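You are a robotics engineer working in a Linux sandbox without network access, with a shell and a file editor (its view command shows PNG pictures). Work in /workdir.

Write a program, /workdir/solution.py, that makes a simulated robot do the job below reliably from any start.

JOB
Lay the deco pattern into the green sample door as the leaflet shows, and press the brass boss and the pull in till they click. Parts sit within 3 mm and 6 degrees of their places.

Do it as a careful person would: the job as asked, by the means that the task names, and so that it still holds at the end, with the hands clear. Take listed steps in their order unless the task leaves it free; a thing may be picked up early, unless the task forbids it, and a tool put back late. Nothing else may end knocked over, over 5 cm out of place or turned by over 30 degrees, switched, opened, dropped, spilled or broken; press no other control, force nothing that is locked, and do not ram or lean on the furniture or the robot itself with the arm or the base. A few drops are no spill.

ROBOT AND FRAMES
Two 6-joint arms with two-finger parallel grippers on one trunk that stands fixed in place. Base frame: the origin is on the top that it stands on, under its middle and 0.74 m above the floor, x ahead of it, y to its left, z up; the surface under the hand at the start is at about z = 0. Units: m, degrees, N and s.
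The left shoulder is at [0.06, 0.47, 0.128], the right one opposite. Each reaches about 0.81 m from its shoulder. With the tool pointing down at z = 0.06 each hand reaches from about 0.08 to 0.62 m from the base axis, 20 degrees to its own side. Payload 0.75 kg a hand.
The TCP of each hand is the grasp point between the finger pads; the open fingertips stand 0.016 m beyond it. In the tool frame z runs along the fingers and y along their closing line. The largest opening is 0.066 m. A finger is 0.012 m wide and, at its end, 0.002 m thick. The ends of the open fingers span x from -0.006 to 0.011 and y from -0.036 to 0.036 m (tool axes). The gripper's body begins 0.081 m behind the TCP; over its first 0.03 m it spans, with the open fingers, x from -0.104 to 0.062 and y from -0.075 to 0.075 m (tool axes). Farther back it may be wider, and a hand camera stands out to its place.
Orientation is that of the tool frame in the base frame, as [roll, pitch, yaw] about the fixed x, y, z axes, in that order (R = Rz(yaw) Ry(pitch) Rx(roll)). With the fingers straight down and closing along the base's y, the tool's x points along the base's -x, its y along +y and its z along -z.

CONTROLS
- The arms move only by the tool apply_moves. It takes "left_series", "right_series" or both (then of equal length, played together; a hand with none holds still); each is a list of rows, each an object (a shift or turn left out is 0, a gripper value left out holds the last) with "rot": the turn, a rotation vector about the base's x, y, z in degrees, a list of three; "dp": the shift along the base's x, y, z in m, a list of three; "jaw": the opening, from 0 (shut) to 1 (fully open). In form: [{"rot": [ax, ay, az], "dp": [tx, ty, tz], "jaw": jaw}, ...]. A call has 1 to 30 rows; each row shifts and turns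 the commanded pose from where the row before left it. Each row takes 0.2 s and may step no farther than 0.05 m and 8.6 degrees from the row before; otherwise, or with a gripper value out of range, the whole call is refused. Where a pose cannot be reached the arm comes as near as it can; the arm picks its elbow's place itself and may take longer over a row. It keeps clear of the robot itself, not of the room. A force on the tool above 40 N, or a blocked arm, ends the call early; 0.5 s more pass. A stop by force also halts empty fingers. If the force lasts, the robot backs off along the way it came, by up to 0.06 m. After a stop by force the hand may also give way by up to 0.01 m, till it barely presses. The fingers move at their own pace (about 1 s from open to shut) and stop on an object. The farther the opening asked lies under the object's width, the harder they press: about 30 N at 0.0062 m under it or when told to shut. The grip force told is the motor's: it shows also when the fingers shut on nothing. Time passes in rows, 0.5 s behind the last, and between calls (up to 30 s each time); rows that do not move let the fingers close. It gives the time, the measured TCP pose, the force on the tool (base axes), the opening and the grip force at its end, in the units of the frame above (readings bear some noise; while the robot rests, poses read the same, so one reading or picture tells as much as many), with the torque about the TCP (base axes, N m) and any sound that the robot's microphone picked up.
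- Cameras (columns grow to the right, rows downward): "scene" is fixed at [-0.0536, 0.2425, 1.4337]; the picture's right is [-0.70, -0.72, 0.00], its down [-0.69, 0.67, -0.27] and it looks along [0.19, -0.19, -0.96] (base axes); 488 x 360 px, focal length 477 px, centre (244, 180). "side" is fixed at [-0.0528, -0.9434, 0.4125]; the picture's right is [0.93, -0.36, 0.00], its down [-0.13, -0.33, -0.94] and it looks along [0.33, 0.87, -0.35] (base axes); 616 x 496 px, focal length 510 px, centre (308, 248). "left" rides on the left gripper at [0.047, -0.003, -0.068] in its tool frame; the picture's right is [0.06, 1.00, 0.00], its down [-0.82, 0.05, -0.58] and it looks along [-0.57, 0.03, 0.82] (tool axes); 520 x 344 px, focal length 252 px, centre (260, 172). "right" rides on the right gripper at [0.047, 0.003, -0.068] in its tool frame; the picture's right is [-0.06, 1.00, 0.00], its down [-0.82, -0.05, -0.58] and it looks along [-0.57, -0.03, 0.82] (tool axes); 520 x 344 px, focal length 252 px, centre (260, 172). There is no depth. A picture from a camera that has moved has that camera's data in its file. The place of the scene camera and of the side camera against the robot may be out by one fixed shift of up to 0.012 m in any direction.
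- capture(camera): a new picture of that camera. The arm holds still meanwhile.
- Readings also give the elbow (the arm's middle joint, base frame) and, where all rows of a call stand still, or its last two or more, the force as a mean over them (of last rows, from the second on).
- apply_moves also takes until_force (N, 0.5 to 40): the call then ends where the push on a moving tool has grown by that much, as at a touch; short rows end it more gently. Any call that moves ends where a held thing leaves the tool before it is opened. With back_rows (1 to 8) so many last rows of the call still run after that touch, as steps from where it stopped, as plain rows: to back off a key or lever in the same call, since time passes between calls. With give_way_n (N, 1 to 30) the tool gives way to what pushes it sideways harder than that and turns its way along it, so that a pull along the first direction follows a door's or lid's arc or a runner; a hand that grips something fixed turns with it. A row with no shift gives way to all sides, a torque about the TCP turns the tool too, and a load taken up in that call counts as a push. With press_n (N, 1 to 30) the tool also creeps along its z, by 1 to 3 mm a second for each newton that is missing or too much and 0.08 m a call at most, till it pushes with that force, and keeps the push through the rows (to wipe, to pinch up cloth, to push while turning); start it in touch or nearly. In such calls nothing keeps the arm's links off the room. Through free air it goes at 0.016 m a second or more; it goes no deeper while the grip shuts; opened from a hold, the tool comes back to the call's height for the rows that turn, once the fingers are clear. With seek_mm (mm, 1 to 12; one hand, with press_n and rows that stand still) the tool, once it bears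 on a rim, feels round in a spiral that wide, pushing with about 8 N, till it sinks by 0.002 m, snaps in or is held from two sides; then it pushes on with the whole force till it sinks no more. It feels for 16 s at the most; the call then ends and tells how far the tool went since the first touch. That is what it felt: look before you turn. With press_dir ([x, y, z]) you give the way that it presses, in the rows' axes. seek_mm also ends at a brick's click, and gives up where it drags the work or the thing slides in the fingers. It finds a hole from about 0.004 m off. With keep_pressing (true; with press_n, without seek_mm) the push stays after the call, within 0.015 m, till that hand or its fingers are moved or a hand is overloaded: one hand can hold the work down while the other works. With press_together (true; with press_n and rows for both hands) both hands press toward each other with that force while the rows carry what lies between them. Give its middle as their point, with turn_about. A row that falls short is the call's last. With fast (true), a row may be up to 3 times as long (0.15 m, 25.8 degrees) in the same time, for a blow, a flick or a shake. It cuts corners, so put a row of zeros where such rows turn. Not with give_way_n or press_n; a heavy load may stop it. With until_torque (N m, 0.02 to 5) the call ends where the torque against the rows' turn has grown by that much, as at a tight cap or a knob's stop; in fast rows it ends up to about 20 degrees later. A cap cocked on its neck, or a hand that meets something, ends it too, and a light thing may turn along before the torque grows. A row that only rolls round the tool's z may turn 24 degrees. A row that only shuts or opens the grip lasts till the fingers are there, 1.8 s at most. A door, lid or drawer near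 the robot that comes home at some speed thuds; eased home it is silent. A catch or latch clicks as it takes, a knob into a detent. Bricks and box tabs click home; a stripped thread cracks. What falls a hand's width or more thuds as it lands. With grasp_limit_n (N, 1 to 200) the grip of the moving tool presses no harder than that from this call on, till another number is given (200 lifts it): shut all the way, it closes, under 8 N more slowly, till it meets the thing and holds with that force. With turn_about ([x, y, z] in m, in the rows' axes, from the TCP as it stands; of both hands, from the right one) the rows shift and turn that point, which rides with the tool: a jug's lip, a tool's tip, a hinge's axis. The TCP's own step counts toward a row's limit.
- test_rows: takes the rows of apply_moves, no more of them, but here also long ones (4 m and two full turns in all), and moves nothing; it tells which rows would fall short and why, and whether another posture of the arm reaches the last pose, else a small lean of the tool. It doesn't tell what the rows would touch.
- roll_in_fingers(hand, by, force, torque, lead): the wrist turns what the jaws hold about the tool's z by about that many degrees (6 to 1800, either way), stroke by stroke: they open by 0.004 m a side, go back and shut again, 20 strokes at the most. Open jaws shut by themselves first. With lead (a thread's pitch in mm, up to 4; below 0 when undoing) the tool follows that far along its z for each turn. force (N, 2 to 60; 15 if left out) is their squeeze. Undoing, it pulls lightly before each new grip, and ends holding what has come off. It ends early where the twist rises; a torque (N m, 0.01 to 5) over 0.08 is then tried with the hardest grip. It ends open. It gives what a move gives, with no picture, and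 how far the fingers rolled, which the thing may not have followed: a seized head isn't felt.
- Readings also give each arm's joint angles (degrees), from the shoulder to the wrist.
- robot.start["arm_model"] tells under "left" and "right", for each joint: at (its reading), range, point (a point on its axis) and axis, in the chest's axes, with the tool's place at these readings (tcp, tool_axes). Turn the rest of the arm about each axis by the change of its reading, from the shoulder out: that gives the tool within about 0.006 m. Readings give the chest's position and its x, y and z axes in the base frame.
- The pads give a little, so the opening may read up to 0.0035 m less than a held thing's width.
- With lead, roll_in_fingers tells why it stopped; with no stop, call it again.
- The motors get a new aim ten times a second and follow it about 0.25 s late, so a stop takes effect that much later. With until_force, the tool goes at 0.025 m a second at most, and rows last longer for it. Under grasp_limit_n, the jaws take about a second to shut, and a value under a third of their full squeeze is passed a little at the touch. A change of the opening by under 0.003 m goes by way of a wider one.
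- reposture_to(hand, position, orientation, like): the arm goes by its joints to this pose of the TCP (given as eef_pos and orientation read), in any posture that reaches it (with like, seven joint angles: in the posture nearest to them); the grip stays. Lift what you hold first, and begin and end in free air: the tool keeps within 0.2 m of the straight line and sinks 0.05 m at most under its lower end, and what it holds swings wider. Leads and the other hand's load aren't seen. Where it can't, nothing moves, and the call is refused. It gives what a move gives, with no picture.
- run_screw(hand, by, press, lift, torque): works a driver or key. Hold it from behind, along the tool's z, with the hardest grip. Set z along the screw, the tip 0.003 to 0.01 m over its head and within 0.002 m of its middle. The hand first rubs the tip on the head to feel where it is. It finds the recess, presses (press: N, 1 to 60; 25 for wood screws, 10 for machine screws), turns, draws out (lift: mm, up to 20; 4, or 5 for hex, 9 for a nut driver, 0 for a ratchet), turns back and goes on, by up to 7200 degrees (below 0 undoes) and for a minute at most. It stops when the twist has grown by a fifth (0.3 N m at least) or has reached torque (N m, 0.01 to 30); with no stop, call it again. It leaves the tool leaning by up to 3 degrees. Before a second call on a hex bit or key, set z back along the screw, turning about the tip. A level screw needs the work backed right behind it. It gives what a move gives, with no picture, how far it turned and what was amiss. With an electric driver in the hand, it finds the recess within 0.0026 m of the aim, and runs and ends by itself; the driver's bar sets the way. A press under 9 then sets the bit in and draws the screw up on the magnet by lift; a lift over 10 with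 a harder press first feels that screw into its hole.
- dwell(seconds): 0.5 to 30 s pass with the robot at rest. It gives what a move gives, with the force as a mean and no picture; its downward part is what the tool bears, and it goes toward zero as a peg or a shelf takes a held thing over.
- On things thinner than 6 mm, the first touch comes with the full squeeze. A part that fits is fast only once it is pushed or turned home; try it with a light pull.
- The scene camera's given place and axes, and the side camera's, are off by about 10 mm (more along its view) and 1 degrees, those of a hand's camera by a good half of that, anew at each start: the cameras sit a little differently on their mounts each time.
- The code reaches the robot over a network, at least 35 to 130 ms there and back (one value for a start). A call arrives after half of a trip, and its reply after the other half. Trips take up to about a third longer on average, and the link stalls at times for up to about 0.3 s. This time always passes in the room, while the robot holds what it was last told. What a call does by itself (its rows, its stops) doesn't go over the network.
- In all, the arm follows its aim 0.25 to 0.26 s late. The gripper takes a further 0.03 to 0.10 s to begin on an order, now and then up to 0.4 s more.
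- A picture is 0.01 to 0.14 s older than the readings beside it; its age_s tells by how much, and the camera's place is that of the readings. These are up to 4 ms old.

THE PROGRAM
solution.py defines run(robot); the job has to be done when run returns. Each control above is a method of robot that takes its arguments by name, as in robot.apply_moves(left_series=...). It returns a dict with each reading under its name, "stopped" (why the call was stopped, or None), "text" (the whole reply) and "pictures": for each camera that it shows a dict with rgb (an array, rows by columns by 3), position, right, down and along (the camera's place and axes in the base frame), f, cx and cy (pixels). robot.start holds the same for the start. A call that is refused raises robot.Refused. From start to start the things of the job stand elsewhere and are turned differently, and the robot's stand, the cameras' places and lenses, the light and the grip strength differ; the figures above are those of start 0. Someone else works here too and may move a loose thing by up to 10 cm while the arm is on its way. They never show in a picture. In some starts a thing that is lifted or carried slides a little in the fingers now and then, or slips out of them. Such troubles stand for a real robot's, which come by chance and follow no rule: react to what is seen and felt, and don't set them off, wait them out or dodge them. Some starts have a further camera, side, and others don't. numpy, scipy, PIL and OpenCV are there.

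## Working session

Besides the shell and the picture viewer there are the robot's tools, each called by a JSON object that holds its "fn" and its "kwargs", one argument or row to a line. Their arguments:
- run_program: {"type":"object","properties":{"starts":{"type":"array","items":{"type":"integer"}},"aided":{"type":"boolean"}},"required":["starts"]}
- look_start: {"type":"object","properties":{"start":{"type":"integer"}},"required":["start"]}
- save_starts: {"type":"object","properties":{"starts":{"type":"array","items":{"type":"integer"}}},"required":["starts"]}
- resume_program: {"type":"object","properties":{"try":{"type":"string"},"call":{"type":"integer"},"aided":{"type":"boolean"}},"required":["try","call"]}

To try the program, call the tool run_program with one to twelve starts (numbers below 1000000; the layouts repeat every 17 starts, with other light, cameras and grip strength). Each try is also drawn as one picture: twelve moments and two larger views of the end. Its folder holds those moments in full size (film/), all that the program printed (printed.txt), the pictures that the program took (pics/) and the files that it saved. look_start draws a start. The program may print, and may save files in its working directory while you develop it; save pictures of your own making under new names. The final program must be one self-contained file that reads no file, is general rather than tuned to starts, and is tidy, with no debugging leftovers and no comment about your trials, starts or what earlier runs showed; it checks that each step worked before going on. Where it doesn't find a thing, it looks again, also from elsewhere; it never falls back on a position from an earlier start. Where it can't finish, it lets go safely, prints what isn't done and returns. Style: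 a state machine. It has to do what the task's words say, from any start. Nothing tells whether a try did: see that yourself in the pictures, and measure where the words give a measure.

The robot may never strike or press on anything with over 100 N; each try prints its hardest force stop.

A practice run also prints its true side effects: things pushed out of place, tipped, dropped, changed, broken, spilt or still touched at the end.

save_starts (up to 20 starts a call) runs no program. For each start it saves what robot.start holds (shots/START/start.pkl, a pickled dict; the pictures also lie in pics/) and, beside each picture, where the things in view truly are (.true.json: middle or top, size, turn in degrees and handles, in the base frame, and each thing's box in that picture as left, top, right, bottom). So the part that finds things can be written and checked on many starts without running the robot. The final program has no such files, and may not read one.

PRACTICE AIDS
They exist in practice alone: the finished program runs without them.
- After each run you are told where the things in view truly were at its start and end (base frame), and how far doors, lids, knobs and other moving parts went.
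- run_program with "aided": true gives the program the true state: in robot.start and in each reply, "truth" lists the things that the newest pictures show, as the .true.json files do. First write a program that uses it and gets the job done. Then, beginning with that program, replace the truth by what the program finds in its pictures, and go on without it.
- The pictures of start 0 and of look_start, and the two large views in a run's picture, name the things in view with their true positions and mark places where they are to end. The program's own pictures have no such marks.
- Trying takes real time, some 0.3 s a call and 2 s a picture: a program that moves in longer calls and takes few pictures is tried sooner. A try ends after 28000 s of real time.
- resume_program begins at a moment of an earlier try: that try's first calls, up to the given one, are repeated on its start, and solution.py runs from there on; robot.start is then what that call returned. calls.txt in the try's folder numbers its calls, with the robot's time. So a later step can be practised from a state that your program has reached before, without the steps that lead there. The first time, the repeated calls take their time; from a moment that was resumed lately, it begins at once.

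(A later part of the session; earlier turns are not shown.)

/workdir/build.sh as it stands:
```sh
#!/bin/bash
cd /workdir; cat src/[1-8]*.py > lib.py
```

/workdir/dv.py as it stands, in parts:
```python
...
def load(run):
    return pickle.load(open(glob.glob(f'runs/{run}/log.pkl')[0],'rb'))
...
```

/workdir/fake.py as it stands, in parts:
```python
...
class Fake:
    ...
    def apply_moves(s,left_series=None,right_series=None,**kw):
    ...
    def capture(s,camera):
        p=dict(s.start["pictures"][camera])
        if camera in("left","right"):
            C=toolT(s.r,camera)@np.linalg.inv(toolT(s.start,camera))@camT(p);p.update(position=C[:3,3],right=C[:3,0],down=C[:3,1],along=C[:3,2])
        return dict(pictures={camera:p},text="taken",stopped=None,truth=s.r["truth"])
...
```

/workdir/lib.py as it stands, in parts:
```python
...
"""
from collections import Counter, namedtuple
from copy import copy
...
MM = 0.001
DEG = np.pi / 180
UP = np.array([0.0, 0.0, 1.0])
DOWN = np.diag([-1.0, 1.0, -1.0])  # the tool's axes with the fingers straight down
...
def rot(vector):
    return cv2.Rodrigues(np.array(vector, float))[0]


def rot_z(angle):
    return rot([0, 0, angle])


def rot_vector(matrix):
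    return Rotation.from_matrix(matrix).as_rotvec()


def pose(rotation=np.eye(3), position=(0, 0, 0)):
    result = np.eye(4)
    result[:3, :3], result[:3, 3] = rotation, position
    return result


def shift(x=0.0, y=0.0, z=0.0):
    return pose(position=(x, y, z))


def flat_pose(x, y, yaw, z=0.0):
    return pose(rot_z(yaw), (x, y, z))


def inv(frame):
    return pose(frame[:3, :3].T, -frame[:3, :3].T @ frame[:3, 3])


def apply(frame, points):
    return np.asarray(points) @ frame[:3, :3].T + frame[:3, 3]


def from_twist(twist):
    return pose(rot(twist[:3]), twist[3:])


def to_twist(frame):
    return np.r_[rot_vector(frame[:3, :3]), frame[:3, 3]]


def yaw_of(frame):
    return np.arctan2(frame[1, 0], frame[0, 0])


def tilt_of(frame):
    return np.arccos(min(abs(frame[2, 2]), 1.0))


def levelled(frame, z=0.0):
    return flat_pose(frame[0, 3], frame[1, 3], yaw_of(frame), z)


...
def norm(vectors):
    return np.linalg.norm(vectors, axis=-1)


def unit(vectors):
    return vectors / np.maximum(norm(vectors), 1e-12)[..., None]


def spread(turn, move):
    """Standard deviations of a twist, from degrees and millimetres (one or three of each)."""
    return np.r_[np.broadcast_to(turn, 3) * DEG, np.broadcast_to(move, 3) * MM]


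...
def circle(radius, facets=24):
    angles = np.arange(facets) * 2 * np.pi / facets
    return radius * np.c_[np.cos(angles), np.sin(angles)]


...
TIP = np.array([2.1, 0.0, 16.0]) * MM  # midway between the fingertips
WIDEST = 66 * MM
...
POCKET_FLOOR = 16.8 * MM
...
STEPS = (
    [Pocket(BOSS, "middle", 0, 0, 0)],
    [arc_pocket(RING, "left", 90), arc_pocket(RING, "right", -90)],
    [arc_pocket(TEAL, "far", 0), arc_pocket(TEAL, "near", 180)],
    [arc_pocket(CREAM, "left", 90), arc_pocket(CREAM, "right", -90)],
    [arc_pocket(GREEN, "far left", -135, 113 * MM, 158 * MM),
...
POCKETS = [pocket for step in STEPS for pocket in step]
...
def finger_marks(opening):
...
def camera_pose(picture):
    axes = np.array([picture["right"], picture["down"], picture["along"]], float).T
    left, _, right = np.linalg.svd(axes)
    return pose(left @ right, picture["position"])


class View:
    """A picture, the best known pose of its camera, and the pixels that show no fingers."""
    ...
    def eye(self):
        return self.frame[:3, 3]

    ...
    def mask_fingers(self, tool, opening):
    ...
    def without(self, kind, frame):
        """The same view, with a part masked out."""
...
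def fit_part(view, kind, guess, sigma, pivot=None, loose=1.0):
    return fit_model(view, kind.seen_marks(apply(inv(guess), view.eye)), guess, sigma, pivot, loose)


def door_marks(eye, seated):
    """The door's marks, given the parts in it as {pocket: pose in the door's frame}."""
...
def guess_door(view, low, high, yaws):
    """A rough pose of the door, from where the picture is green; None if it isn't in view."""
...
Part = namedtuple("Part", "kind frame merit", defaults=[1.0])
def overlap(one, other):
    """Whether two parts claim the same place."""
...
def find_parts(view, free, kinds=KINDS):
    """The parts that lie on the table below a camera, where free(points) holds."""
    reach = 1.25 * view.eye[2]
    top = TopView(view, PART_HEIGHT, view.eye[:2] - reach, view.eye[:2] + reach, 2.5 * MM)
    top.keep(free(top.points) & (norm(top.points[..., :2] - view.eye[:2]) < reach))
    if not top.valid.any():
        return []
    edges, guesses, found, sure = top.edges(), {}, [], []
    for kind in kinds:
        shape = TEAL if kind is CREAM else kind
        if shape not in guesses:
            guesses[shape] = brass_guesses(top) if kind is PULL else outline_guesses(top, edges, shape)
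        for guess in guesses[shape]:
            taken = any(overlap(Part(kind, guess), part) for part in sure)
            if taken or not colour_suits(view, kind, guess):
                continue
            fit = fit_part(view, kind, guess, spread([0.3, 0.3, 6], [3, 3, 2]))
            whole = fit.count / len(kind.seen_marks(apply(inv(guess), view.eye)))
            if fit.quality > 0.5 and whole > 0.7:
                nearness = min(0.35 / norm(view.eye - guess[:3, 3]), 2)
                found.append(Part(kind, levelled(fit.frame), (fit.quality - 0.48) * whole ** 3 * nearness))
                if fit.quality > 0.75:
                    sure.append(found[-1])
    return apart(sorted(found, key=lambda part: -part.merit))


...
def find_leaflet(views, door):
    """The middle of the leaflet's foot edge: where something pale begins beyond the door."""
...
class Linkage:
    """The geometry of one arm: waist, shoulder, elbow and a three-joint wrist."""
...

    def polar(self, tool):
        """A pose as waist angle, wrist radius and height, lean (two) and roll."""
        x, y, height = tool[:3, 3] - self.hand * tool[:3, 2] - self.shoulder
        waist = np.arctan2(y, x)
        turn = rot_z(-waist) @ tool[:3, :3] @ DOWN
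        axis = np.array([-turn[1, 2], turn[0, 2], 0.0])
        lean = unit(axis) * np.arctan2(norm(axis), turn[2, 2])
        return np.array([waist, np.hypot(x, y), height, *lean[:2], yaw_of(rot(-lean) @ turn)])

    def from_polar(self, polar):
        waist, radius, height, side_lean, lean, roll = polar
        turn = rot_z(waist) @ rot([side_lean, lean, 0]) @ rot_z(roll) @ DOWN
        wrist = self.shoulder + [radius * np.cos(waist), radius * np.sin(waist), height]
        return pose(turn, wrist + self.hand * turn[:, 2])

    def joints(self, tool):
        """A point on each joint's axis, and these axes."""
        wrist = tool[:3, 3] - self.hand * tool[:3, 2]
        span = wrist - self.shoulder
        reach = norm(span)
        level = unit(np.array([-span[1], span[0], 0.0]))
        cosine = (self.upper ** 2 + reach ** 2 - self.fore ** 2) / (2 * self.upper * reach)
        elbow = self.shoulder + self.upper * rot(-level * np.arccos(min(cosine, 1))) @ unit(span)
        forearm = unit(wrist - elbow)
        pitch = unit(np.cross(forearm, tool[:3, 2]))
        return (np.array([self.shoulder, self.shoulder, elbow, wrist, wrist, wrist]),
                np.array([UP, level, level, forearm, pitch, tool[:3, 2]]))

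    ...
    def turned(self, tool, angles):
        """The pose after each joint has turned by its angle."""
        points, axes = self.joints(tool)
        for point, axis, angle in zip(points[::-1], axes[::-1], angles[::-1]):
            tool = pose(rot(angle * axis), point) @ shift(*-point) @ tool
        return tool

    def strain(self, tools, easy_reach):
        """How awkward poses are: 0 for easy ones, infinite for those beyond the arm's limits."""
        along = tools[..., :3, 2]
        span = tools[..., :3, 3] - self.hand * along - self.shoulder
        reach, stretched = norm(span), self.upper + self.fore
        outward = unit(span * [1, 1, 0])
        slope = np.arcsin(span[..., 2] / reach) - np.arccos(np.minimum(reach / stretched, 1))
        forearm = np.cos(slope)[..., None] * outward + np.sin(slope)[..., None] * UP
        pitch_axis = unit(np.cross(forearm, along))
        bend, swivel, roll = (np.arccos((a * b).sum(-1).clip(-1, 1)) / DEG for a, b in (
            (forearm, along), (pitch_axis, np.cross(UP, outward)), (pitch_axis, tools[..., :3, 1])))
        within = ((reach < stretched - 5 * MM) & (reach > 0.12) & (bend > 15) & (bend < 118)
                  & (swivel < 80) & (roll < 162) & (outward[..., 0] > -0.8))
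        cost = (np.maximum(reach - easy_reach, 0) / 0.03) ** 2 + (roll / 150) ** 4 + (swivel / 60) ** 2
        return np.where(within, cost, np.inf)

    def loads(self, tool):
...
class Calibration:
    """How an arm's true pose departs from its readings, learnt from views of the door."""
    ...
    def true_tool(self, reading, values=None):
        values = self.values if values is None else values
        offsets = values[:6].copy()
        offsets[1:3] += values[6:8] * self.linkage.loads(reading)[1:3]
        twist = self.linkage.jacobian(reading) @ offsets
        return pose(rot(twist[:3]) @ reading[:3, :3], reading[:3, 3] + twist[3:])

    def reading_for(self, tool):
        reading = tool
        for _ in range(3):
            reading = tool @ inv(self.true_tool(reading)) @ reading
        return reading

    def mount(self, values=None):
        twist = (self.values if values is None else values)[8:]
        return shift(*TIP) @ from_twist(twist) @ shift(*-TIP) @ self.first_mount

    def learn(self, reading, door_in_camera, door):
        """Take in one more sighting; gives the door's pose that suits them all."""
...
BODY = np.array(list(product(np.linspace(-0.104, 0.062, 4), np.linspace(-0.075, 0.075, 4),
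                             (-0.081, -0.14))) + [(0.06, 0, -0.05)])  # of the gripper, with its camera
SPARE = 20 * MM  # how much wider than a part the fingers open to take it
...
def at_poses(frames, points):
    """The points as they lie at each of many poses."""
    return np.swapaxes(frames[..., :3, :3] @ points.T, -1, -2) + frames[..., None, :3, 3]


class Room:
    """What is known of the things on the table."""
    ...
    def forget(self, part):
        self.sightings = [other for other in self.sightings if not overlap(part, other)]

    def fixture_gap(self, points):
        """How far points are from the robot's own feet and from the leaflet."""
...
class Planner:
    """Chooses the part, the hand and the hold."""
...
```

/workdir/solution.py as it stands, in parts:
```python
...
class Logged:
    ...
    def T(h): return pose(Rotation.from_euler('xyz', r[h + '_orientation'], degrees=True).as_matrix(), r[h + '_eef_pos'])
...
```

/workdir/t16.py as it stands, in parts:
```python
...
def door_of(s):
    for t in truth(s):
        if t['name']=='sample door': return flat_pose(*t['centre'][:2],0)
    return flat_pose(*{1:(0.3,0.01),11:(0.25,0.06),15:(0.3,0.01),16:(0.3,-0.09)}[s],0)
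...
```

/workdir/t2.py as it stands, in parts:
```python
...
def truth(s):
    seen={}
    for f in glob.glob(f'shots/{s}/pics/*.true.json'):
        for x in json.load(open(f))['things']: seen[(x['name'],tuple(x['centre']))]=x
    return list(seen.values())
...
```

```bash
cd /workdir && rm -f src/kin0.py && python - <<'E'
s=open('src/40_kin.py').read()
a=s.index('    def polar(self');b=s.index('    def joints(self')
s=s[:a]+'''    def polar(self, tool):
        """A pose as waist angle, wrist radius and height, roll, and lean (two, after the roll)."""
        x, y, height = tool[:3, 3] - self.hand * tool[:3, 2] - self.shoulder
        waist = np.arctan2(y, x)
        turn = rot_z(-waist) @ tool[:3, :3] @ DOWN
        axis = np.array([turn[2, 1], -turn[2, 0], 0.0])
        lean = unit(axis) * np.arctan2(norm(axis), turn[2, 2])
        return np.array([waist, np.hypot(x, y), height, yaw_of(turn @ rot(-lean)), *lean[:2]])

    def from_polar(self, polar):
        waist, radius, height, roll, sway, lean = polar
        turn = rot_z(waist + roll) @ rot([sway, lean, 0]) @ DOWN
        wrist = self.shoulder + [radius * np.cos(waist), radius * np.sin(waist), height]
        return pose(turn, wrist + self.hand * turn[:, 2])

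    def drawn_in(self, tool, radius=np.inf):
        """The pose with its wrist no farther out than this radius, and within reach."""
        polar = self.polar(tool)
        polar[1] = min(polar[1], radius, np.sqrt((self.upper + self.fore - 6 * MM) ** 2 - polar[2] ** 2))
        return self.from_polar(polar)

'''+s[b:]
s=s.replace('''        bend, swivel, roll = (np.arccos((a * b).sum(-1).clip(-1, 1)) / DEG for a, b in (
            (forearm, along), (pitch_axis, np.cross(UP, outward)), (pitch_axis, tools[..., :3, 1])))
''','''        level, closing = np.cross(UP, outward), tools[..., :3, 1]
        bend, swivel = angle_between(forearm, along), angle_between(pitch_axis, level)
        roll = np.maximum(angle_between(pitch_axis, closing), angle_between(level, closing))
''').replace('''(bend > 15) & (bend < 118)
                  & (swivel < 80) & (roll < 162) & (outward[..., 0] > -0.8))
        cost = (np.maximum(reach - easy_reach, 0) / 0.03) ** 2 + (roll / 150) ** 4 + (swivel / 60) ** 2
''','''(outward[..., 0] > -0.8)
                  & (bend > 15 * DEG) & (bend < 118 * DEG) & (swivel < 80 * DEG) & (roll < 162 * DEG))
        cost = (np.maximum(reach - easy_reach, 0) / 0.03) ** 2 + (roll / 2.6) ** 4 + swivel ** 2
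''')
open('src/40_kin.py','w').write(s)
s=open('src/10_head.py').read()
s=s.replace('''def spread(''','''def angle_between(one, other):
    return np.arccos((one * other).sum(-1).clip(-1, 1))


def spread(''')
open('src/10_head.py','w').write(s)
s=open('src/36_parts.py').read()
s=s.replace("reach = 1.25 * view.eye[2]","reach = view.eye[2] + 0.1")
open('src/36_parts.py','w').write(s)
E
cat > src/50_hand.py <<'E'


# ---------------------------------------------------------------------------- hands

class Stopped(Exception):
    """A call of the robot ended early."""


def stride(start, end):
    """The turn (base axes) and the shift from one pose to another."""
    return np.r_[rot_vector(end[:3, :3] @ start[:3, :3].T), end[:3, 3] - start[:3, 3]]


def rows_along(poses):
    strides = [stride(start, end) for start, end in zip(poses, poses[1:])]
    return [{"rot": (step[:3] / DEG).tolist(), "dp": step[3:].tolist()} for step in strides]


def rest(rows):
    return [{"dp": [0.0, 0.0, 0.0]} for _ in range(rows)]


class Hand:
    """One arm with its gripper and camera. Its poses are true ones, in the common frame."""

    def __init__(self, robot, side):
        self.robot, self.side = robot, side
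        self.sign = 1 if side == "left" else -1
        self.linkage = Linkage(robot.start, side)
        self.clicked = False
        self.note(robot.start)
        picture = robot.start["pictures"][side]
        self.given_mount = inv(self.reading) @ camera_pose(picture)
        self.calibration = Calibration(self.linkage, self.find_mount(picture))
        self.base = np.eye(4)  # where this arm's own base frame lies in the common one

    def note(self, reply):
        turn = Rotation.from_euler("xyz", reply[f"{self.side}_orientation"], degrees=True)
        self.reading = pose(turn.as_matrix(), reply[f"{self.side}_eef_pos"])
        self.opening = reply[f"{self.side}_grip_width"]
        for sound in re.findall("snap|click|pop", str(reply.get("heard"))):
            self.clicked = sound != "pop"

    def find_mount(self, picture):
        """The camera's pose on the tool, from where the fingers show in its picture."""
        given = self.given_mount
        fit = fit_model(View(picture, given), finger_marks(self.opening), np.eye(4),
                        spread(0.6, [5, 4, 7]), pivot=shift(*given[:3, 3]))
        return inv(fit.frame) @ given

    @property
    def tool(self):
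        return self.base @ self.calibration.true_tool(self.reading)

    def look(self):
        picture = self.robot.capture(camera=self.side)["pictures"][self.side]
        self.reading = camera_pose(picture) @ inv(self.given_mount)
        tool = self.tool
        view = View(picture, tool @ self.calibration.mount())
        view.mask_fingers(tool, self.opening)
        return view

    def posture(self, waist, radius, height, lean=0, roll=0):
        """A pose from degrees and metres, mirrored for the right arm."""
        return self.base @ self.linkage.from_polar(
            [self.sign * waist * DEG, radius, height, self.sign * roll * DEG, 0, lean * DEG])

    def bearing(self, point):
        """The waist angle (as for a posture) and the distance of a point."""
        x, y, _ = point - self.linkage.shoulder
        return self.sign * np.arctan2(y, x) / DEG, np.hypot(x, y)

    def drawn_in(self, tool, radius=np.inf):
        return self.base @ self.linkage.drawn_in(inv(self.base) @ tool, radius)

    def path(self, goals, step=35 * MM):
        """Readings that lead through these poses, swinging about the waist between them."""
        poses = [self.reading]
        for goal in goals:
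            start = self.linkage.polar(poses[-1])
            end = self.linkage.polar(self.calibration.reading_for(inv(self.base) @ goal))
            for count in range(1, 200):
                leg = [self.linkage.from_polar(polar) for polar in np.linspace(start, end, count + 1)]
                strides = np.array([stride(a, b) for a, b in zip(leg, leg[1:])])
                if norm(strides[:, :3]).max() < 8.4 * DEG and norm(strides[:, 3:]).max() < step:
                    break
            poses += leg[1:]
        return poses

    def play(self, rows, **options):
        for first in range(0, len(rows), 30):
            reply = self.robot.apply_moves(**{f"{self.side}_series": rows[first:first + 30]}, **options)
            self.note(reply)
            if reply["stopped"]:
                raise Stopped(reply["stopped"])

    def move(self, *goals, opening=None, step=35 * MM):
        rows = rows_along(self.path([self.drawn_in(goal) for goal in goals], step)) + rest(2)
        if opening is not None:
            rows[0]["jaw"] = min(opening / WIDEST, 1.0)
        self.play(rows)

    def turn_joints(self, *stages):
        """Turn the joints through these angles, each set counted from where they are now."""
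        poses = [self.reading]
        for start, end in zip((np.zeros(6), *stages), stages):
            count = 1 + int(abs(end - start).sum() / (3 * DEG))
            poses += [self.linkage.turned(self.reading, angles)
                      for angles in np.linspace(start, end, count + 1)[1:]]
        self.play(rows_along(poses) + rest(2))

    def grip(self, opening):
        self.play([{"jaw": min(opening / WIDEST, 1.0)}])
E
cat > src/60_job.py <<'E'


# -------------------------------------------------------------------------- the job

# Postures: waist angle, wrist radius and height, lean, roll.
PARKED = (25, 0.22, 0.33)
SURVEY = ([(waist, 0.2, 0.33, 35) for waist in (25, -15, -55, -95)]
          + [(-95, 0.3, 0.33, 15)] + [(waist, 0.36, 0.33, 15) for waist in (-78, -56, -34, -12, 10)])
TRAVEL_HEIGHT = 75 * MM  # of the fingertips
ENTRY = 3 * MM  # how far above its seat a part is as it enters the pocket
HOVER = 9 * MM  # how far above that it waits while it is aimed

# Joint angles from the waist to the tool. Each joint stops short of its command by its friction,
# so for fine moves all of them back off first and arrive from the same side.
SHOULDER = np.array([0, 1.0, 0, 0, 0, 0])  # lowers the hand
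BACK_OFF = np.array([0.6, -2.5, -1.0, 1.0, 1.0, 1.5]) * DEG


def door_views(waist, distance):
    """Postures for seeing a door at this bearing, as unlike each other as may be."""
    far = min(distance, 0.53)
    return [(waist + 3, far - 0.1, 0.2, 15), (waist - 12, far - 0.07, 0.2, 0, -60),
            (waist + 8, far, 0.17, 0, -140), (waist + 3, far - 0.02, 0.16, 0, 100),
            (waist + 15, 0.26, 0.35, 15), (waist - 8, 0.26, 0.35, 15), (waist - 25, 0.26, 0.35, 15)]


def locate_door(view, near, seated):
    """The door's pose from a view that is known only roughly, or None."""
    yaws = yaw_of(near) + np.arange(-12, 13, 2) * DEG
    guess = guess_door(view, near[:2, 3] - 0.3, near[:2, 3] + 0.3, yaws)
    if guess is None:
        return None
    fit = fit_model(view, door_marks(apply(inv(guess), view.eye), seated), guess,
                    spread([2.5, 2.5, 2], [8, 8, 12]))
    return fit.frame if fit.quality > 0.72 and fit.count > 200 else None


def turned_like(kind, frame, wanted):
    """Of the poses in which a part looks the same, the one nearest to `wanted`."""
    turn = yaw_of(inv(frame) @ wanted)
    if kind.turns:
        turn = round(turn * kind.turns / (2 * np.pi)) * 2 * np.pi / kind.turns
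    return frame @ flat_pose(0, 0, turn)


def misfit(kind, frame, seat):
    """How far the worst corner of a part lies beside its seat, and above it."""
    corners = np.insert(kind.outline, 2, 0, axis=1)
    offsets = apply(inv(seat) @ turned_like(kind, frame, seat), corners) - corners
    return norm(offsets[:, :2]).max(), offsets[:, 2].max()


class Job:
    """The state machine. Each state is a method that returns the next one."""

    def __init__(self, robot):
        self.robot = robot
        self.hands = [Hand(robot, side) for side in ("left", "right")]
        self.room = Room(self.hands)
        self.planner = Planner(self.hands, self.room)
        self.door_guesses = self.guess_doors()
        self.active = None  # the hand that is out of its parking place
        self.plan = None
        self.held = None  # the pose in the tool frame of the part in the hand
        self.door = None  # the door as the active hand has last seen it
        self.counts = Counter()

    def run(self):
        state = self.find_door
        while state:
            try:
                state = state()
            except (Stopped, self.robot.Refused) as trouble:
                print(f"A move was cut short: {trouble}")
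                state = self.recover if self.again("stops", 20) else self.give_up

    def again(self, what, limit):
        """Count one more attempt at something, and tell whether it is within the limit."""
        self.counts[what] += 1
        return self.counts[what] <= limit

    # ---- moving about

    def use(self, hand):
        if self.active not in (None, hand):
            self.travel(self.active, self.active.posture(*PARKED), WIDEST)
        self.active = hand

    def travel(self, hand, goal, opening=None):
        """Go to a pose over the parts, and round the pole and the leaflet."""
        def raised(tool):
            return hand.drawn_in(shift(z=max(TRAVEL_HEIGHT - apply(tool, TIP)[2], 0)) @ tool)

        def risk(route):
            tools = np.array([hand.calibration.true_tool(reading) for reading in hand.path(route)])
            points = at_poses(hand.base @ tools, np.vstack([BODY, circle3(self.swing, TIP)]))
            crowding = np.maximum(25 * MM - self.room.fixture_gap(points).min(1), 0) / (5 * MM)
            return (crowding ** 2).sum() + 5 * np.isinf(hand.linkage.strain(tools, 1)).sum()

        if apply(hand.tool, TIP)[2] < TRAVEL_HEIGHT - 15 * MM:
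            hand.move(raised(hand.tool), step=20 * MM)
        start, end = raised(hand.tool), raised(goal)
        routes = [[start, end]] + [[start, hand.drawn_in(start, radius), hand.drawn_in(end, radius), end]
                                   for radius in (0.42, 0.32)]
        best = min(range(len(routes)), key=lambda index: risk(routes[index]) + 3 * index)
        hand.move(*routes[best], goal, opening=opening)

    @property
    def swing(self):
        """How far from the fingertips the hand or its load may reach."""
        return WIDEST / 2 if self.held is None else self.plan.part.kind.radius + 15 * MM

    def look_from(self, hand, posture):
        self.use(hand)
        self.travel(hand, hand.posture(*posture), WIDEST)
        return hand.look()

    # ---- seeing

    def guess_doors(self):
        """Rough places of the door: from the fixed cameras, and then from the hands'."""
        def views():
            for camera in ("scene", "side"):
                if camera in self.robot.start["pictures"]:
                    picture = self.robot.capture(camera=camera)["pictures"][camera]
                    yield View(picture, camera_pose(picture))
            for hand, waist in product(self.hands, (-45, -70)):
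                yield self.look_from(hand, (waist, 0.3, 0.35, 15))

        for view in views():
            door = guess_door(view, (0.05, -0.4), (0.6, 0.4), np.arange(-30, 31, 3) * DEG)
            if door is not None:
                yield door

    def see_door(self, view):
        """Bring the door's pose up to date from a close view; tells whether it was seen."""
        marks = door_marks(apply(inv(self.door), view.eye), self.room.seated)
        fit = fit_model(view, marks, self.door, spread(0.7, 2.5), pivot=shift(*self.active.tool[:3, 3]))
        if fit.quality > 0.5:
            self.door = fit.frame
        return fit.quality > 0.5

    def see_held(self, view):
        """Bring the held part's pose up to date, allowing for its having slid in the fingers."""
        kind, tool = self.plan.part.kind, self.active.tool
        pivot = tool @ shift(*TIP)
        fit = fit_part(view, kind, tool @ self.held, spread([0.5, 1, 1.5], [1.5, 1, 1]), pivot)
        slid = fit_part(view, kind, tool @ self.held, spread([0.5, 6, 4], [5, 1, 4]), pivot)
        if slid.quality > fit.quality + 0.04:
            fit = slid
        self.held = inv(tool) @ fit.frame
        return fit

    def see_loose(self, view, sigma):
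        """Bring the pose of the part to be fetched up to date; tells whether it was seen."""
        part = self.plan.part
        fit = fit_part(view, part.kind, part.frame, sigma)
        if fit.quality > 0.55:
            frame = turned_like(part.kind, fit.frame, part.frame)
            self.plan = self.plan._replace(part=part._replace(frame=frame))
        return fit.quality > 0.55

    @property
    def seat(self):
        return self.door @ inv(self.room.door) @ self.plan.goal

    # ---- states: getting to know the room

    def find_door(self):
        for hand in self.hands:
            self.travel(hand, hand.posture(*PARKED), WIDEST)
        self.room.door = next(self.door_guesses, None)
        if self.room.door is None:
            print("The door wasn't found.")
            return self.give_up
        return self.calibrate

    def calibrate(self):
        """Learn each arm's errors from views of the door, and agree on where the door is."""
        doors = []
        for hand in self.hands:
            door = self.room.door
            hand.calibration.sightings.clear()
            for posture in door_views(*hand.bearing(door[:3, 3])):
                view = self.look_from(hand, posture)
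                seen = locate_door(view, door, {})
                if seen is not None:
                    door = hand.calibration.learn(hand.reading, inv(view.frame) @ seen, door)
            if len(hand.calibration.sightings) < 3:
                return self.find_door
            doors.append(door)
        self.room.door = levelled(np.mean(doors, axis=0))
        for hand, door in zip(self.hands, doors):
            hand.base = self.room.door @ inv(door)
        return self.survey

    def survey(self):
        """Look over the whole table, each time from other angles."""
        offset = 8 * (self.counts["surveys"] % 3)
        self.counts["surveys"] += 1
        views = [self.look_from(hand, (waist + offset, *others))
                 for hand in self.hands[::-1] for waist, *others in SURVEY]
        if self.room.leaflet is None:
            self.room.leaflet = find_leaflet(views, self.room.door)
        self.room.sightings = [part for view in views
                               for part in find_parts(view, self.room.is_open_table)]
        return self.choose

    # ---- states: one part after the other

    def choose(self):
        room = self.room
        for number, step in enumerate(STEPS):
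            pockets = [pocket for pocket in step if pocket not in room.seated]
            if not pockets or not self.again(("moves", number), 5 * len(step) + 5):
                continue
            loose = room.loose()
            known = sum(part.kind is step[0].kind for part in loose)
            if known < len(pockets) and self.again(("searches", number), 2):
                return self.survey
            if known:
                self.plan = self.planner.best(pockets, loose)
                if np.isfinite(self.plan.cost):
                    return self.approach
        return self.inspect

    def approach(self):
        """Look at the part from above; plan anew if it isn't where it was."""
        plan, room = self.plan, self.room
        hand, part = plan.hand, plan.part
        self.use(hand)
        self.travel(hand, part.frame @ plan.fetch @ shift(10 * MM, 0, -80 * MM), WIDEST)
        view = hand.look()
        found = find_parts(view, room.is_open_table)
        room.forget(part)
        room.sightings += found
        here = [other for other in found if other.kind is part.kind and overlap(part, other)]
        if not here:
            return self.look_around
        frame = turned_like(part.kind, here[0].frame, part.frame)
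        if misfit(part.kind, frame, part.frame)[0] > 15 * MM:
            return self.choose
        self.plan = plan._replace(part=part._replace(frame=frame))
        return self.grasp if self.see_loose(view, spread([0.4, 0.4, 1.5], [2, 2, 3])) else self.look_around

    def look_around(self):
        """The part isn't where it was thought to be: look for it round about."""
        hand, part = self.plan.hand, self.plan.part
        print(f"The {part.kind.name} isn't where it was; looking for it.")
        self.room.forget(part)
        waist, distance = hand.bearing(part.frame[:3, 3])
        for turn, lean in ((0, 20), (18, 25), (-18, 25)):
            view = self.look_from(hand, (waist + turn, np.clip(distance - 0.03, 0.18, 0.48), 0.3, lean))
            self.room.sightings += find_parts(view, self.room.is_open_table)
        return self.choose

    def grasp(self):
        """Go down round the part, check that it lies between the fingers, and shut them."""
        hand, kind, fetch = self.plan.hand, self.plan.part.kind, self.plan.fetch
        bias = np.zeros(3)
        for _ in range(4):
            hand.move(self.plan.part.frame @ fetch @ shift(z=-30 * MM), opening=kind.width + SPARE)
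            if not self.see_loose(hand.look(), spread([0.5, 0.5, 1.5], [2, 2, 1.5])):
                return self.look_around
            hand.move(shift(*-bias) @ self.plan.part.frame @ fetch, step=15 * MM)
            if not self.see_loose(hand.look(), spread([0.5, 0.5, 1], [1.5, 1.5, 1.5])):
                return self.look_around
            aim = self.plan.part.frame @ fetch
            miss = apply(hand.tool, TIP) - apply(aim, TIP)
            if norm(miss[:2]) < 4 * MM and abs(miss[2]) < 2.2 * MM:
                break
            bias += 0.6 * miss
        else:
            self.planner.failed.append(self.plan)
            return self.choose
        slack = to_twist(inv(aim) @ hand.tool) * [0, 1, 0, 1, 0, 1]
        hand.grip(0)
        if not 0.3 * kind.width < hand.opening < kind.width + 4 * MM:
            self.planner.failed.append(self.plan)
            hand.grip(kind.width + SPARE)
            return self.look_around
        self.held = inv(self.plan.hold @ from_twist(slack))
        self.room.forget(self.plan.part)
        return self.carry

    def carry(self):
        hand = self.plan.hand
        self.travel(hand, shift(z=35 * MM) @ self.plan.goal @ inv(self.held))
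        if hand.opening < 1.2 * MM:
            return self.recover
        self.door, hand.clicked = self.room.door, False
        return self.insert if self.plan.pocket else self.set_down

    def see_both(self):
        """The held part's pose, with the door's brought up to date; None if either isn't seen."""
        view = self.active.look()
        fit = self.see_held(view)
        if self.active.opening < 1.2 * MM:
            raise Stopped("the part has left the fingers")
        seen = self.see_door(view.without(self.plan.part.kind, fit.frame))
        return fit.frame if seen else None

    def correction(self, frame):
        """Joint angles that bring the part to the pocket's mouth, and how far off it
        would be if the shoulder alone lowered it there."""
        hand, kind = self.plan.hand, self.plan.part.kind
        mouth = turned_like(kind, self.seat, frame) @ shift(z=ENTRY)
        lever = inv(hand.base) @ hand.tool
        slopes = np.transpose([
            to_twist(inv(frame) @ hand.base @ hand.linkage.turned(lever, 1e-4 * axis) @ inv(lever)
                     @ inv(hand.base) @ frame) / 1e-4 for axis in np.eye(6)])
        wanted = to_twist(inv(frame) @ mouth)
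        weights = 1 / np.r_[1 * DEG, 1 * DEG, 0.2 * MM / kind.radius, 0.2 * MM, 0.2 * MM, 0.2 * MM]
        angles = np.linalg.lstsq(np.vstack([weights[:, None] * slopes, np.diag(1 - SHOULDER) / (2 * DEG)]),
                                 np.r_[weights * wanted, np.zeros(6)], rcond=None)[0]
        drop = wanted[5] / slopes[5, 1]
        left = wanted - drop * slopes[:, 1]
        return angles, norm(left[3:5]) + abs(left[2]) * kind.radius, drop, -slopes[5, 1]

    def insert(self):
        """Aim the part from just above its pocket, and lower it by the shoulder alone."""
        hand, kind = self.plan.hand, self.plan.part.kind
        frame = self.see_both()
        for landing in range(6):
            for aiming in range(5):
                if frame is None:
                    return self.recover
                angles, off, drop, lever = self.correction(frame)
                if aiming and off < (0.3 + 0.2 * aiming) * MM and 3 * MM < drop * lever < 2 * HOVER:
                    break
                angles = angles - SHOULDER * HOVER / lever
                hand.turn_joints(SHOULDER * (min(angles[1], 0) + BACK_OFF[1]), angles + BACK_OFF,
                                 angles + BACK_OFF, angles + BACK_OFF / 3, angles)
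                frame = self.see_both()
            else:
                continue
            press = SHOULDER * (drop + (ENTRY + 3 * MM) / lever)
            hand.turn_joints(press / 2, press)
            frame = self.see_both()
            if frame is not None and misfit(kind, frame, self.seat)[1] > 2.2 * MM:
                self.wiggle()
                frame = self.see_both()
            if frame is not None and misfit(kind, frame, self.seat)[1] < 2.2 * MM:
                return self.press if kind.clicks else self.release
            hand.turn_joints(-press + SHOULDER * BACK_OFF[1], -press + BACK_OFF, -press + BACK_OFF / 3, -press)
            frame = self.see_both()
        self.planner.failed.append(self.plan)
        return self.put_back

    def wiggle(self):
        """Rub the part round on the pocket's rim, in a growing spiral."""
        hand = self.plan.hand
        turns = np.linspace(0.5, 2.5, 17)[:, None] * 2 * np.pi
        sizes = np.array([0.45, 0, 0.7, 0, 0, 1.0]) * DEG * np.linspace(0.5, 1, 17)[:, None]
        hand.turn_joints(*(sizes * np.sin(turns * [1, 0, 1, 0, 0, 1.6] + [0, 0, np.pi / 2, 0, 0, 0])), np.zeros(6))

    def press(self):
        hand = self.plan.hand
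        for force in (10, 16, 24):
            if not hand.clicked:
                hand.play(rest(8), press_n=force, press_dir=[0, 0, -1])
        return self.release

    def release(self):
        """Let go, and check from above that the part lies in its pocket."""
        hand, kind, pocket = self.plan.hand, self.plan.part.kind, self.plan.pocket
        hand.grip(hand.opening + 12 * MM)
        self.held = None
        hand.move(hand.tool @ shift(z=-45 * MM), step=15 * MM)
        hand.grip(WIDEST)
        view = hand.look()
        self.see_door(view.without(kind, self.seat))
        fit = fit_part(view, kind, self.seat, spread(1.5, [1.5, 1.5, 2.5]))
        beside, above = misfit(kind, fit.frame, self.seat)
        if fit.quality > 0.5 and beside < 2.5 * MM and above < 2.2 * MM and hand.clicked >= kind.clicks:
            self.room.seated[pocket] = levelled(inv(self.door) @ fit.frame, POCKET_FLOOR - 0.7 * MM)
            print(f"The {pocket.name} is in.")
        else:
            print(f"The {pocket.name} isn't in.")
            self.room.seated[pocket] = inv(self.door) @ fit.frame
        return self.choose

    def put_back(self):
        self.plan = self.plan._replace(goal=levelled(self.plan.part.frame), pocket=None)
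        return self.carry

    def set_down(self):
        hand, kind, goal = self.plan.hand, self.plan.part.kind, self.plan.goal
        self.see_held(hand.look())
        hand.move(shift(z=20 * MM) @ goal @ inv(self.held))
        hand.move(shift(z=-2 * MM) @ goal @ inv(self.held), step=10 * MM)
        hand.grip(kind.width + SPARE)
        self.held = None
        hand.move(hand.tool @ shift(z=-45 * MM), step=15 * MM)
        self.room.sightings.append(Part(kind, goal))
        return self.choose

    def recover(self):
        hand = self.active
        if self.held is not None and hand.opening > 1.2 * MM:
            return self.carry
        if self.held is not None:
            print(f"The {self.plan.part.kind.name} has slipped out.")
            self.held = None
            hand.grip(WIDEST)
            return self.look_around
        return self.choose if self.room.sightings else self.find_door

    # ---- states: the end

    def inspect(self):
        return self.finish

    def give_up(self):
        return None

    def finish(self):
        self.use(None)
        missing = [pocket.name for pocket in POCKETS if pocket not in self.room.seated]
        print("Not done: " + ", ".join(missing) if missing else "The pattern is complete.")


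def circle3(radius, centre):
    return np.insert(circle(radius, 8), 2, 0, axis=1) + centre


def run(robot):
    Job(robot).run()
E
sed -i 's/^from collections import Counter/import re\nfrom collections import Counter/' src/10_head.py
cat > dev/harness.py <<'E'


# ---- dev harness
import pickle, os, time, traceback
np.set_printoptions(suppress=True, linewidth=220, precision=2)
def tw(T): return (to_twist(T) / spread(1, 1)).round(2)
START = int(os.getcwd().split('start')[-1]) if 'start' in os.getcwd() else -1
class Logged:
    def __init__(s, robot):
        s.r = robot; s.start = robot.start; s.Refused = robot.Refused; s.log = []; s.out = open('notes.txt', 'w'); s.truth = robot.start.get('truth'); s.state = ''; s.clock = 0; s.npic = 0; s.last = robot.start
    def __getattr__(s, name):
        def call(**kw):
            r = getattr(s.r, name)(**kw)
            s.log.append(dict(name=name, kw=kw, state=s.state, r={k: v for k, v in r.items() if k not in ('pictures', 'text')}))
            if name == 'capture':
                s.truth = r.get('truth'); s.npic += 1
                s.log[-1].update(n=s.npic, pic={k: v for k, v in r['pictures'][kw['camera']].items() if k != 'rgb'})
            elif 'clock' in r: s.clock = r['clock']; s.last = r
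            extra = [l for l in r['text'].split('\n') if not l.startswith(('left_', 'right_', 'chest', 'clock', 'left joints', 'right joints'))]
            if name != 'capture' and (extra or r.get('stopped')): s.say('   !', len(s.log), r.get('stopped'), extra)
            return r
        return call
    def say(s, *a): print(*a, file=s.out, flush=True)
def wrap_method(cls, name, after):
    f = getattr(cls, name)
    def g(self, *a, **k):
        r = f(self, *a, **k); after(self, r, *a); return r
    g.__name__ = name; setattr(cls, name, g)
def true_of(R, kind, frame):
    c = apply(frame, np.r_[(kind.outline.max(0) + kind.outline.min(0)) / 2, 0])
    m = sorted([t for t in R.truth or [] if t['name'] == kind.name], key=lambda t: norm(t['centre'][:2] - c[:2]))
    return (np.array(m[0]['centre']) * 1000, m[0]['yaw'], m[0].get('tilt')) if m else None
def run(robot):
    global fit_model, print
    R = Logged(robot); fits = []; fm = fit_model; pr = print
    def logged_print(*a, **k):
        if 'file' in k: return pr(*a, **k)
        R.say('>>', *a)
        if not a[0].endswith('is in.'): pr(*a)
    print = logged_print
    def logged_fit(view, model, guess, sigma, pivot=None, loose=1.0):
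        f = fm(view, model, guess, sigma, pivot, loose); fits.append(f); del fits[:-8]; return f
    fit_model = logged_fit
    job = Job(R)
    def on_look(h, v):
        p = job.plan
        R.log[-1].update(frame=v.frame, tool=h.tool, opening=h.opening, held=job.held, door=job.door, roomdoor=job.room.door, seated={q.name: f for q, f in job.room.seated.items()},
                         plan=p and dict(kind=p.part.kind.name, frame=p.part.frame, hold=p.hold, fetch=p.fetch, goal=p.goal, pocket=p.pocket and p.pocket.name))
    wrap_method(Hand, 'look', on_look)
    def on_both(j, frame):
        k = j.plan.part.kind; h = j.plan.hand
        if frame is None: return R.say('  both: none', [round(f.quality, 2) for f in fits[-3:]])
        a, off, drop, lever = j.correction(frame); rel = inv(j.seat) @ turned_like(k, frame, j.seat); t = true_of(R, k, frame)
        R.say('  p%d' % R.npic, 'rel', tw(rel), 'off %.2f drop %.1f top %.1f' % (off / MM, drop * lever / MM, misfit(k, frame, j.seat)[1] / MM), 'held', tw(j.plan.hold @ j.held).round(1), 'q', [round(f.quality, 2) for f in fits[-3:]], fits[-1].count, 'tz', t and t[0][2])
    wrap_method(Job, 'see_both', on_both)
    wrap_method(Job, 'wiggle', lambda j, r: R.say('  wiggled'))
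    wrap_method(Job, 'see_loose', lambda j, r, *a: R.say('  p%d' % R.npic, 'loose q %.2f' % fits[-1].quality, 'tool-aim', tw(inv(j.plan.part.frame @ j.plan.fetch) @ j.plan.hand.tool), 'z %.1f' % (j.plan.part.frame[2, 3] / MM)))
    def on_release(j, r):
        k = j.plan.part.kind; f = fits[-1]
        R.say('  p%d' % R.npic, 'after', tw(inv(j.seat) @ turned_like(k, f.frame, j.seat)), np.array(misfit(k, f.frame, j.seat)) / MM, [round(f.quality, 2) for f in fits[-2:]], 'clicked', j.plan.hand.clicked, true_of(R, k, f.frame))
    wrap_method(Job, 'release', on_release)
    def on_survey(j, r):
        R.say('  door', j.room.door[:2, 3] / MM, yaw_of(j.room.door) / DEG, 'leaflet', None if j.room.leaflet is None else (j.room.leaflet[:2, 3] / MM, round(yaw_of(j.room.leaflet) / DEG)), [len(h.calibration.sightings) for h in j.hands], [tw(h.base) for h in j.hands])
        R.say('  loose', [(p.kind.name.split()[-2], *(p.frame[:2, 3] / MM).round().astype(int).tolist(), round(float(p.merit), 2)) for p in j.room.loose()])
    wrap_method(Job, 'survey', on_survey)
    def on_choose(j, r):
        p = j.plan
        if r.__name__ == 'approach': R.say('=====', p.hand.side, p.part.kind.name, '->', p.pocket and p.pocket.name, 'cost %.1f' % p.cost, 'at', (p.part.frame[:3, 3] / MM).round(), 'lean %.0f' % (tilt_of(p.hold) / DEG * np.sign(p.hold[2, 0])), 'sway %.0f' % (norm(rot_vector((inv(p.fetch) @ p.hold)[:3, :3])) / DEG), 'polar', p.hand.linkage.polar(p.goal @ p.hold)[:4])
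    wrap_method(Job, 'choose', on_choose)
    for name in STATES:
        def make(f, name):
            def g(self):
                R.state = name; R.say('[%s] call %d t=%.0f cpu=%.0f' % (name, len(R.log), R.clock, time.process_time()))
                if name == 'choose': pickle.dump(R.log, open('log.pkl', 'wb'))
                return f(self)
            g.__name__ = name; return g
        setattr(Job, name, make(getattr(Job, name), name))
    try: job.run()
    except Exception: R.say(traceback.format_exc()); raise
    finally: pickle.dump(R.log, open('log.pkl', 'wb'))
STATES = 'find_door calibrate survey choose approach look_around grasp carry insert press release put_back set_down recover inspect give_up finish'.split()
E
cat > mk.sh <<'E'
#!/bin/bash
cd /workdir; ./build.sh; cat lib.py dev/harness.py $@ > solution.py; python -c "import solution"
E
./mk.sh; cat > t24.py <<'E'
exec(open('t22.py').read().split('for s in range(17)')[0])
L=hands[0].linkage
p=np.array([.3,.4,.2,1.2,.1,-.4]);print(L.polar(L.from_polar(p)))
V=pickle.load(open('/tmp/far.pkl','rb'))
for s in range(17):
    vs=[v for ss,h,v in V if ss==s and h in('surv','left','right')]
    for v in vs:v.image=v.image.astype(np.float32)
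    lf=[t for t in truth(s) if t['name']=='leaflet'];T=flat_pose(*lf[0]['centre'][:2],(lf[0]['yaw']+90)*DEG)@shift(-.0965) if lf else np.eye(4)
    if vs:
        F=find_leaflet(vs,door_of(s));print(s,len(vs),None if F is None else (F[:2,3].round(3),round(yaw_of(F)/DEG)),T[:2,3].round(3),round(yaw_of(T)/DEG))
E
python t24.py
```

```text
[ 0.3  0.4  0.2  1.2  0.1 -0.4]
1 11 (array([0.596, 0.128]), -8) [0. 0.] 0
3 2 (array([0.596, 0.06 ]), 0) [0.591 0.065] -1
4 11 (array([ 0.596, -0.06 ]), -4) [0. 0.] 0
5 1 (array([ 0.608, -0.04 ]), 4) [ 0.606 -0.027] 3
6 11 (array([ 0.592, -0.1  ]), 0) [ 0.589 -0.099] -2
7 1 (array([ 0.588, -0.12 ]), 0) [ 0.587 -0.048] -1
8 2 (array([ 0.612, -0.04 ]), -4) [ 0.605 -0.056] -3
9 1 (array([ 0.596, -0.148]), 2) [ 0.589 -0.11 ] 3
11 10 (array([ 0.558, -0.002]), -4) [0. 0.] 0
12 2 (array([ 0.588, -0.032]), -2) [ 0.586 -0.03 ] -2
13 1 (array([ 0.608, -0.04 ]), -4) [ 0.602 -0.032] -5
14 2 (array([ 0.604, -0.136]), 0) [ 0.6   -0.146] 0
15 1 (array([0.612, 0.072]), 0) [0. 0.] 0
```

{"fn": "run_program", "kwargs": {
  "starts": [0,3],
  "aided": true
}}

```text
start 0: the program ran to its end; ended at 1307 s after 875 calls; force stops 0; side effects: none; picture: runs/009_start0/film.png
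truly, at the start (base frame, m): gold half ring middle [0.094, 0.189, 0.009], turned 156.0 degrees; gold half ring middle [0.485, -0.242, 0.009], turned 73.0 degrees; long teal arc middle [0.097, -0.315, 0.009], turned 176.0 degrees; long teal arc middle [0.533, 0.232, 0.009], turned 34.0 degrees; long cream arc middle [0.405, 0.355, 0.009], turned 67.0 degrees; long cream arc middle [0.536, -0.371, 0.009], turned 173.0 degrees; short green arc middle [0.298, 0.187, 0.009], turned 29.0 degrees; short green arc middle [0.201, 0.312, 0.009], turned -152.0 degrees; short green arc middle [0.293, -0.346, 0.009], turned -94.0 degrees; short green arc middle [0.214, -0.354, 0.009], turned 103.0 degrees; orange diamond middle [0.192, 0.16, 0.009], turned -175.0 degrees; orange diamond middle [0.351, -0.499, 0.009], turned -90.0 degrees; round brass boss middle [0.432, 0.072, 0.011], turned -72.0 degrees; brass tab pull middle [0.471, -0.071, 0.015], turned -1.0 degrees; sample door middle [0.25, -0.09, 0.012], turned -90.0 degrees; leaflet middle [0.652, -0.083, 0.133], turned -88.0 degrees
truly, at the end (base frame, m): gold half ring middle [0.249, -0.059, 0.025], turned 1.0 degrees; gold half ring middle [0.25, -0.121, 0.025], turned 180.0 degrees; long teal arc middle [0.325, -0.091, 0.025], turned -90.0 degrees; long teal arc middle [0.175, -0.089, 0.025], turned 90.0 degrees; long cream arc middle [0.249, -0.015, 0.025], turned 0.0 degrees; long cream arc middle [0.25, -0.165, 0.025], turned 179.0 degrees; short green arc middle [0.331, 0.037, 0.025], turned 135.0 degrees; short green arc middle [0.168, 0.037, 0.025], turned -135.0 degrees; short green arc middle [0.168, -0.217, 0.025], turned -45.0 degrees; short green arc middle [0.331, -0.216, 0.025], turned 45.0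 degrees; orange diamond middle [0.249, 0.045, 0.025], turned -90.0 degrees; orange diamond middle [0.249, -0.225, 0.025], turned -90.0 degrees; round brass boss middle [0.25, -0.09, 0.027], turned -68.0 degrees; brass tab pull middle [0.364, -0.142, 0.031], turned -90.0 degrees
The round brass boss isn't where it was; looking for it.
A move was cut short: stopped in row 4 (right hand): the arm was blocked (arm near the robot's body); the commanded pose is now the measured one
A move was cut short: stopped in row 21 (right hand): the arm was blocked (arm near the robot's body); the commanded pose is now the measured one
The long teal arc isn't where it was; looking for it.
The brass tab pull (far edge) isn't in.
The pattern is complete.

start 3: the program ran to its end; ended at 961 s after 634 calls; force stops 0; side effects: none; picture: runs/009_start3/film.png
truly, at the start (base frame, m): gold half ring middle [0.493, 0.276, 0.009], turned 180.0 degrees; gold half ring middle [0.538, -0.378, 0.009], turned 19.0 degrees; long teal arc middle [0.055, -0.175, 0.009], turned 61.0 degrees; long teal arc middle [0.374, 0.293, 0.009], turned -97.0 degrees; long cream arc middle [0.525, 0.117, 0.009], turned -76.0 degrees; long cream arc middle [0.348, -0.249, 0.009], turned -60.0 degrees; short green arc middle [0.464, 0.515, 0.009], turned 85.0 degrees; short green arc middle [0.127, 0.286, 0.009], turned 140.0 degrees; short green arc middle [0.354, -0.422, 0.009], turned 14.0 degrees; short green arc middle [0.478, -0.258, 0.009], turned 91.0 degrees; orange diamond middle [0.194, 0.409, 0.009], turned -50.0 degrees; orange diamond middle [0.223, -0.435, 0.009], turned -42.0 degrees; round brass boss middle [0.494, -0.014, 0.011], turned -26.0 degrees; brass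 tab pull middle [0.551, 0.008, 0.015], turned 9.0 degrees; sample door middle [0.3, 0.01, 0.012], turned -90.0 degrees; leaflet middle [0.687, 0.063, 0.133], turned -91.0 degrees
truly, at the end (base frame, m): gold half ring middle [0.3, 0.041, 0.025], turned 0.0 degrees; gold half ring middle [0.3, -0.021, 0.025], turned -179.0 degrees; long teal arc middle [0.225, 0.009, 0.025], turned 91.0 degrees; long teal arc middle [0.374, 0.01, 0.025], turned -90.0 degrees; long cream arc middle [0.299, 0.085, 0.025], turned 0.0 degrees; long cream arc middle [0.3, -0.065, 0.025], turned -180.0 degrees; short green arc middle [0.218, 0.137, 0.025], turned -135.0 degrees; short green arc middle [0.381, 0.137, 0.025], turned 135.0 degrees; short green arc middle [0.219, -0.117, 0.025], turned -45.0 degrees; short green arc middle [0.381, -0.117, 0.025], turned 45.0 degrees; orange diamond middle [0.299, 0.145, 0.025], turned -90.0 degrees; orange diamond middle [0.3, -0.125, 0.025], turned -90.0 degrees; round brass boss middle [0.3, 0.01, 0.027], turned -23.0 degrees; brass tab pull middle [0.414, -0.042, 0.031], turned 91.0 degrees
The short green arc (near right) isn't in.
The pattern is complete.
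```

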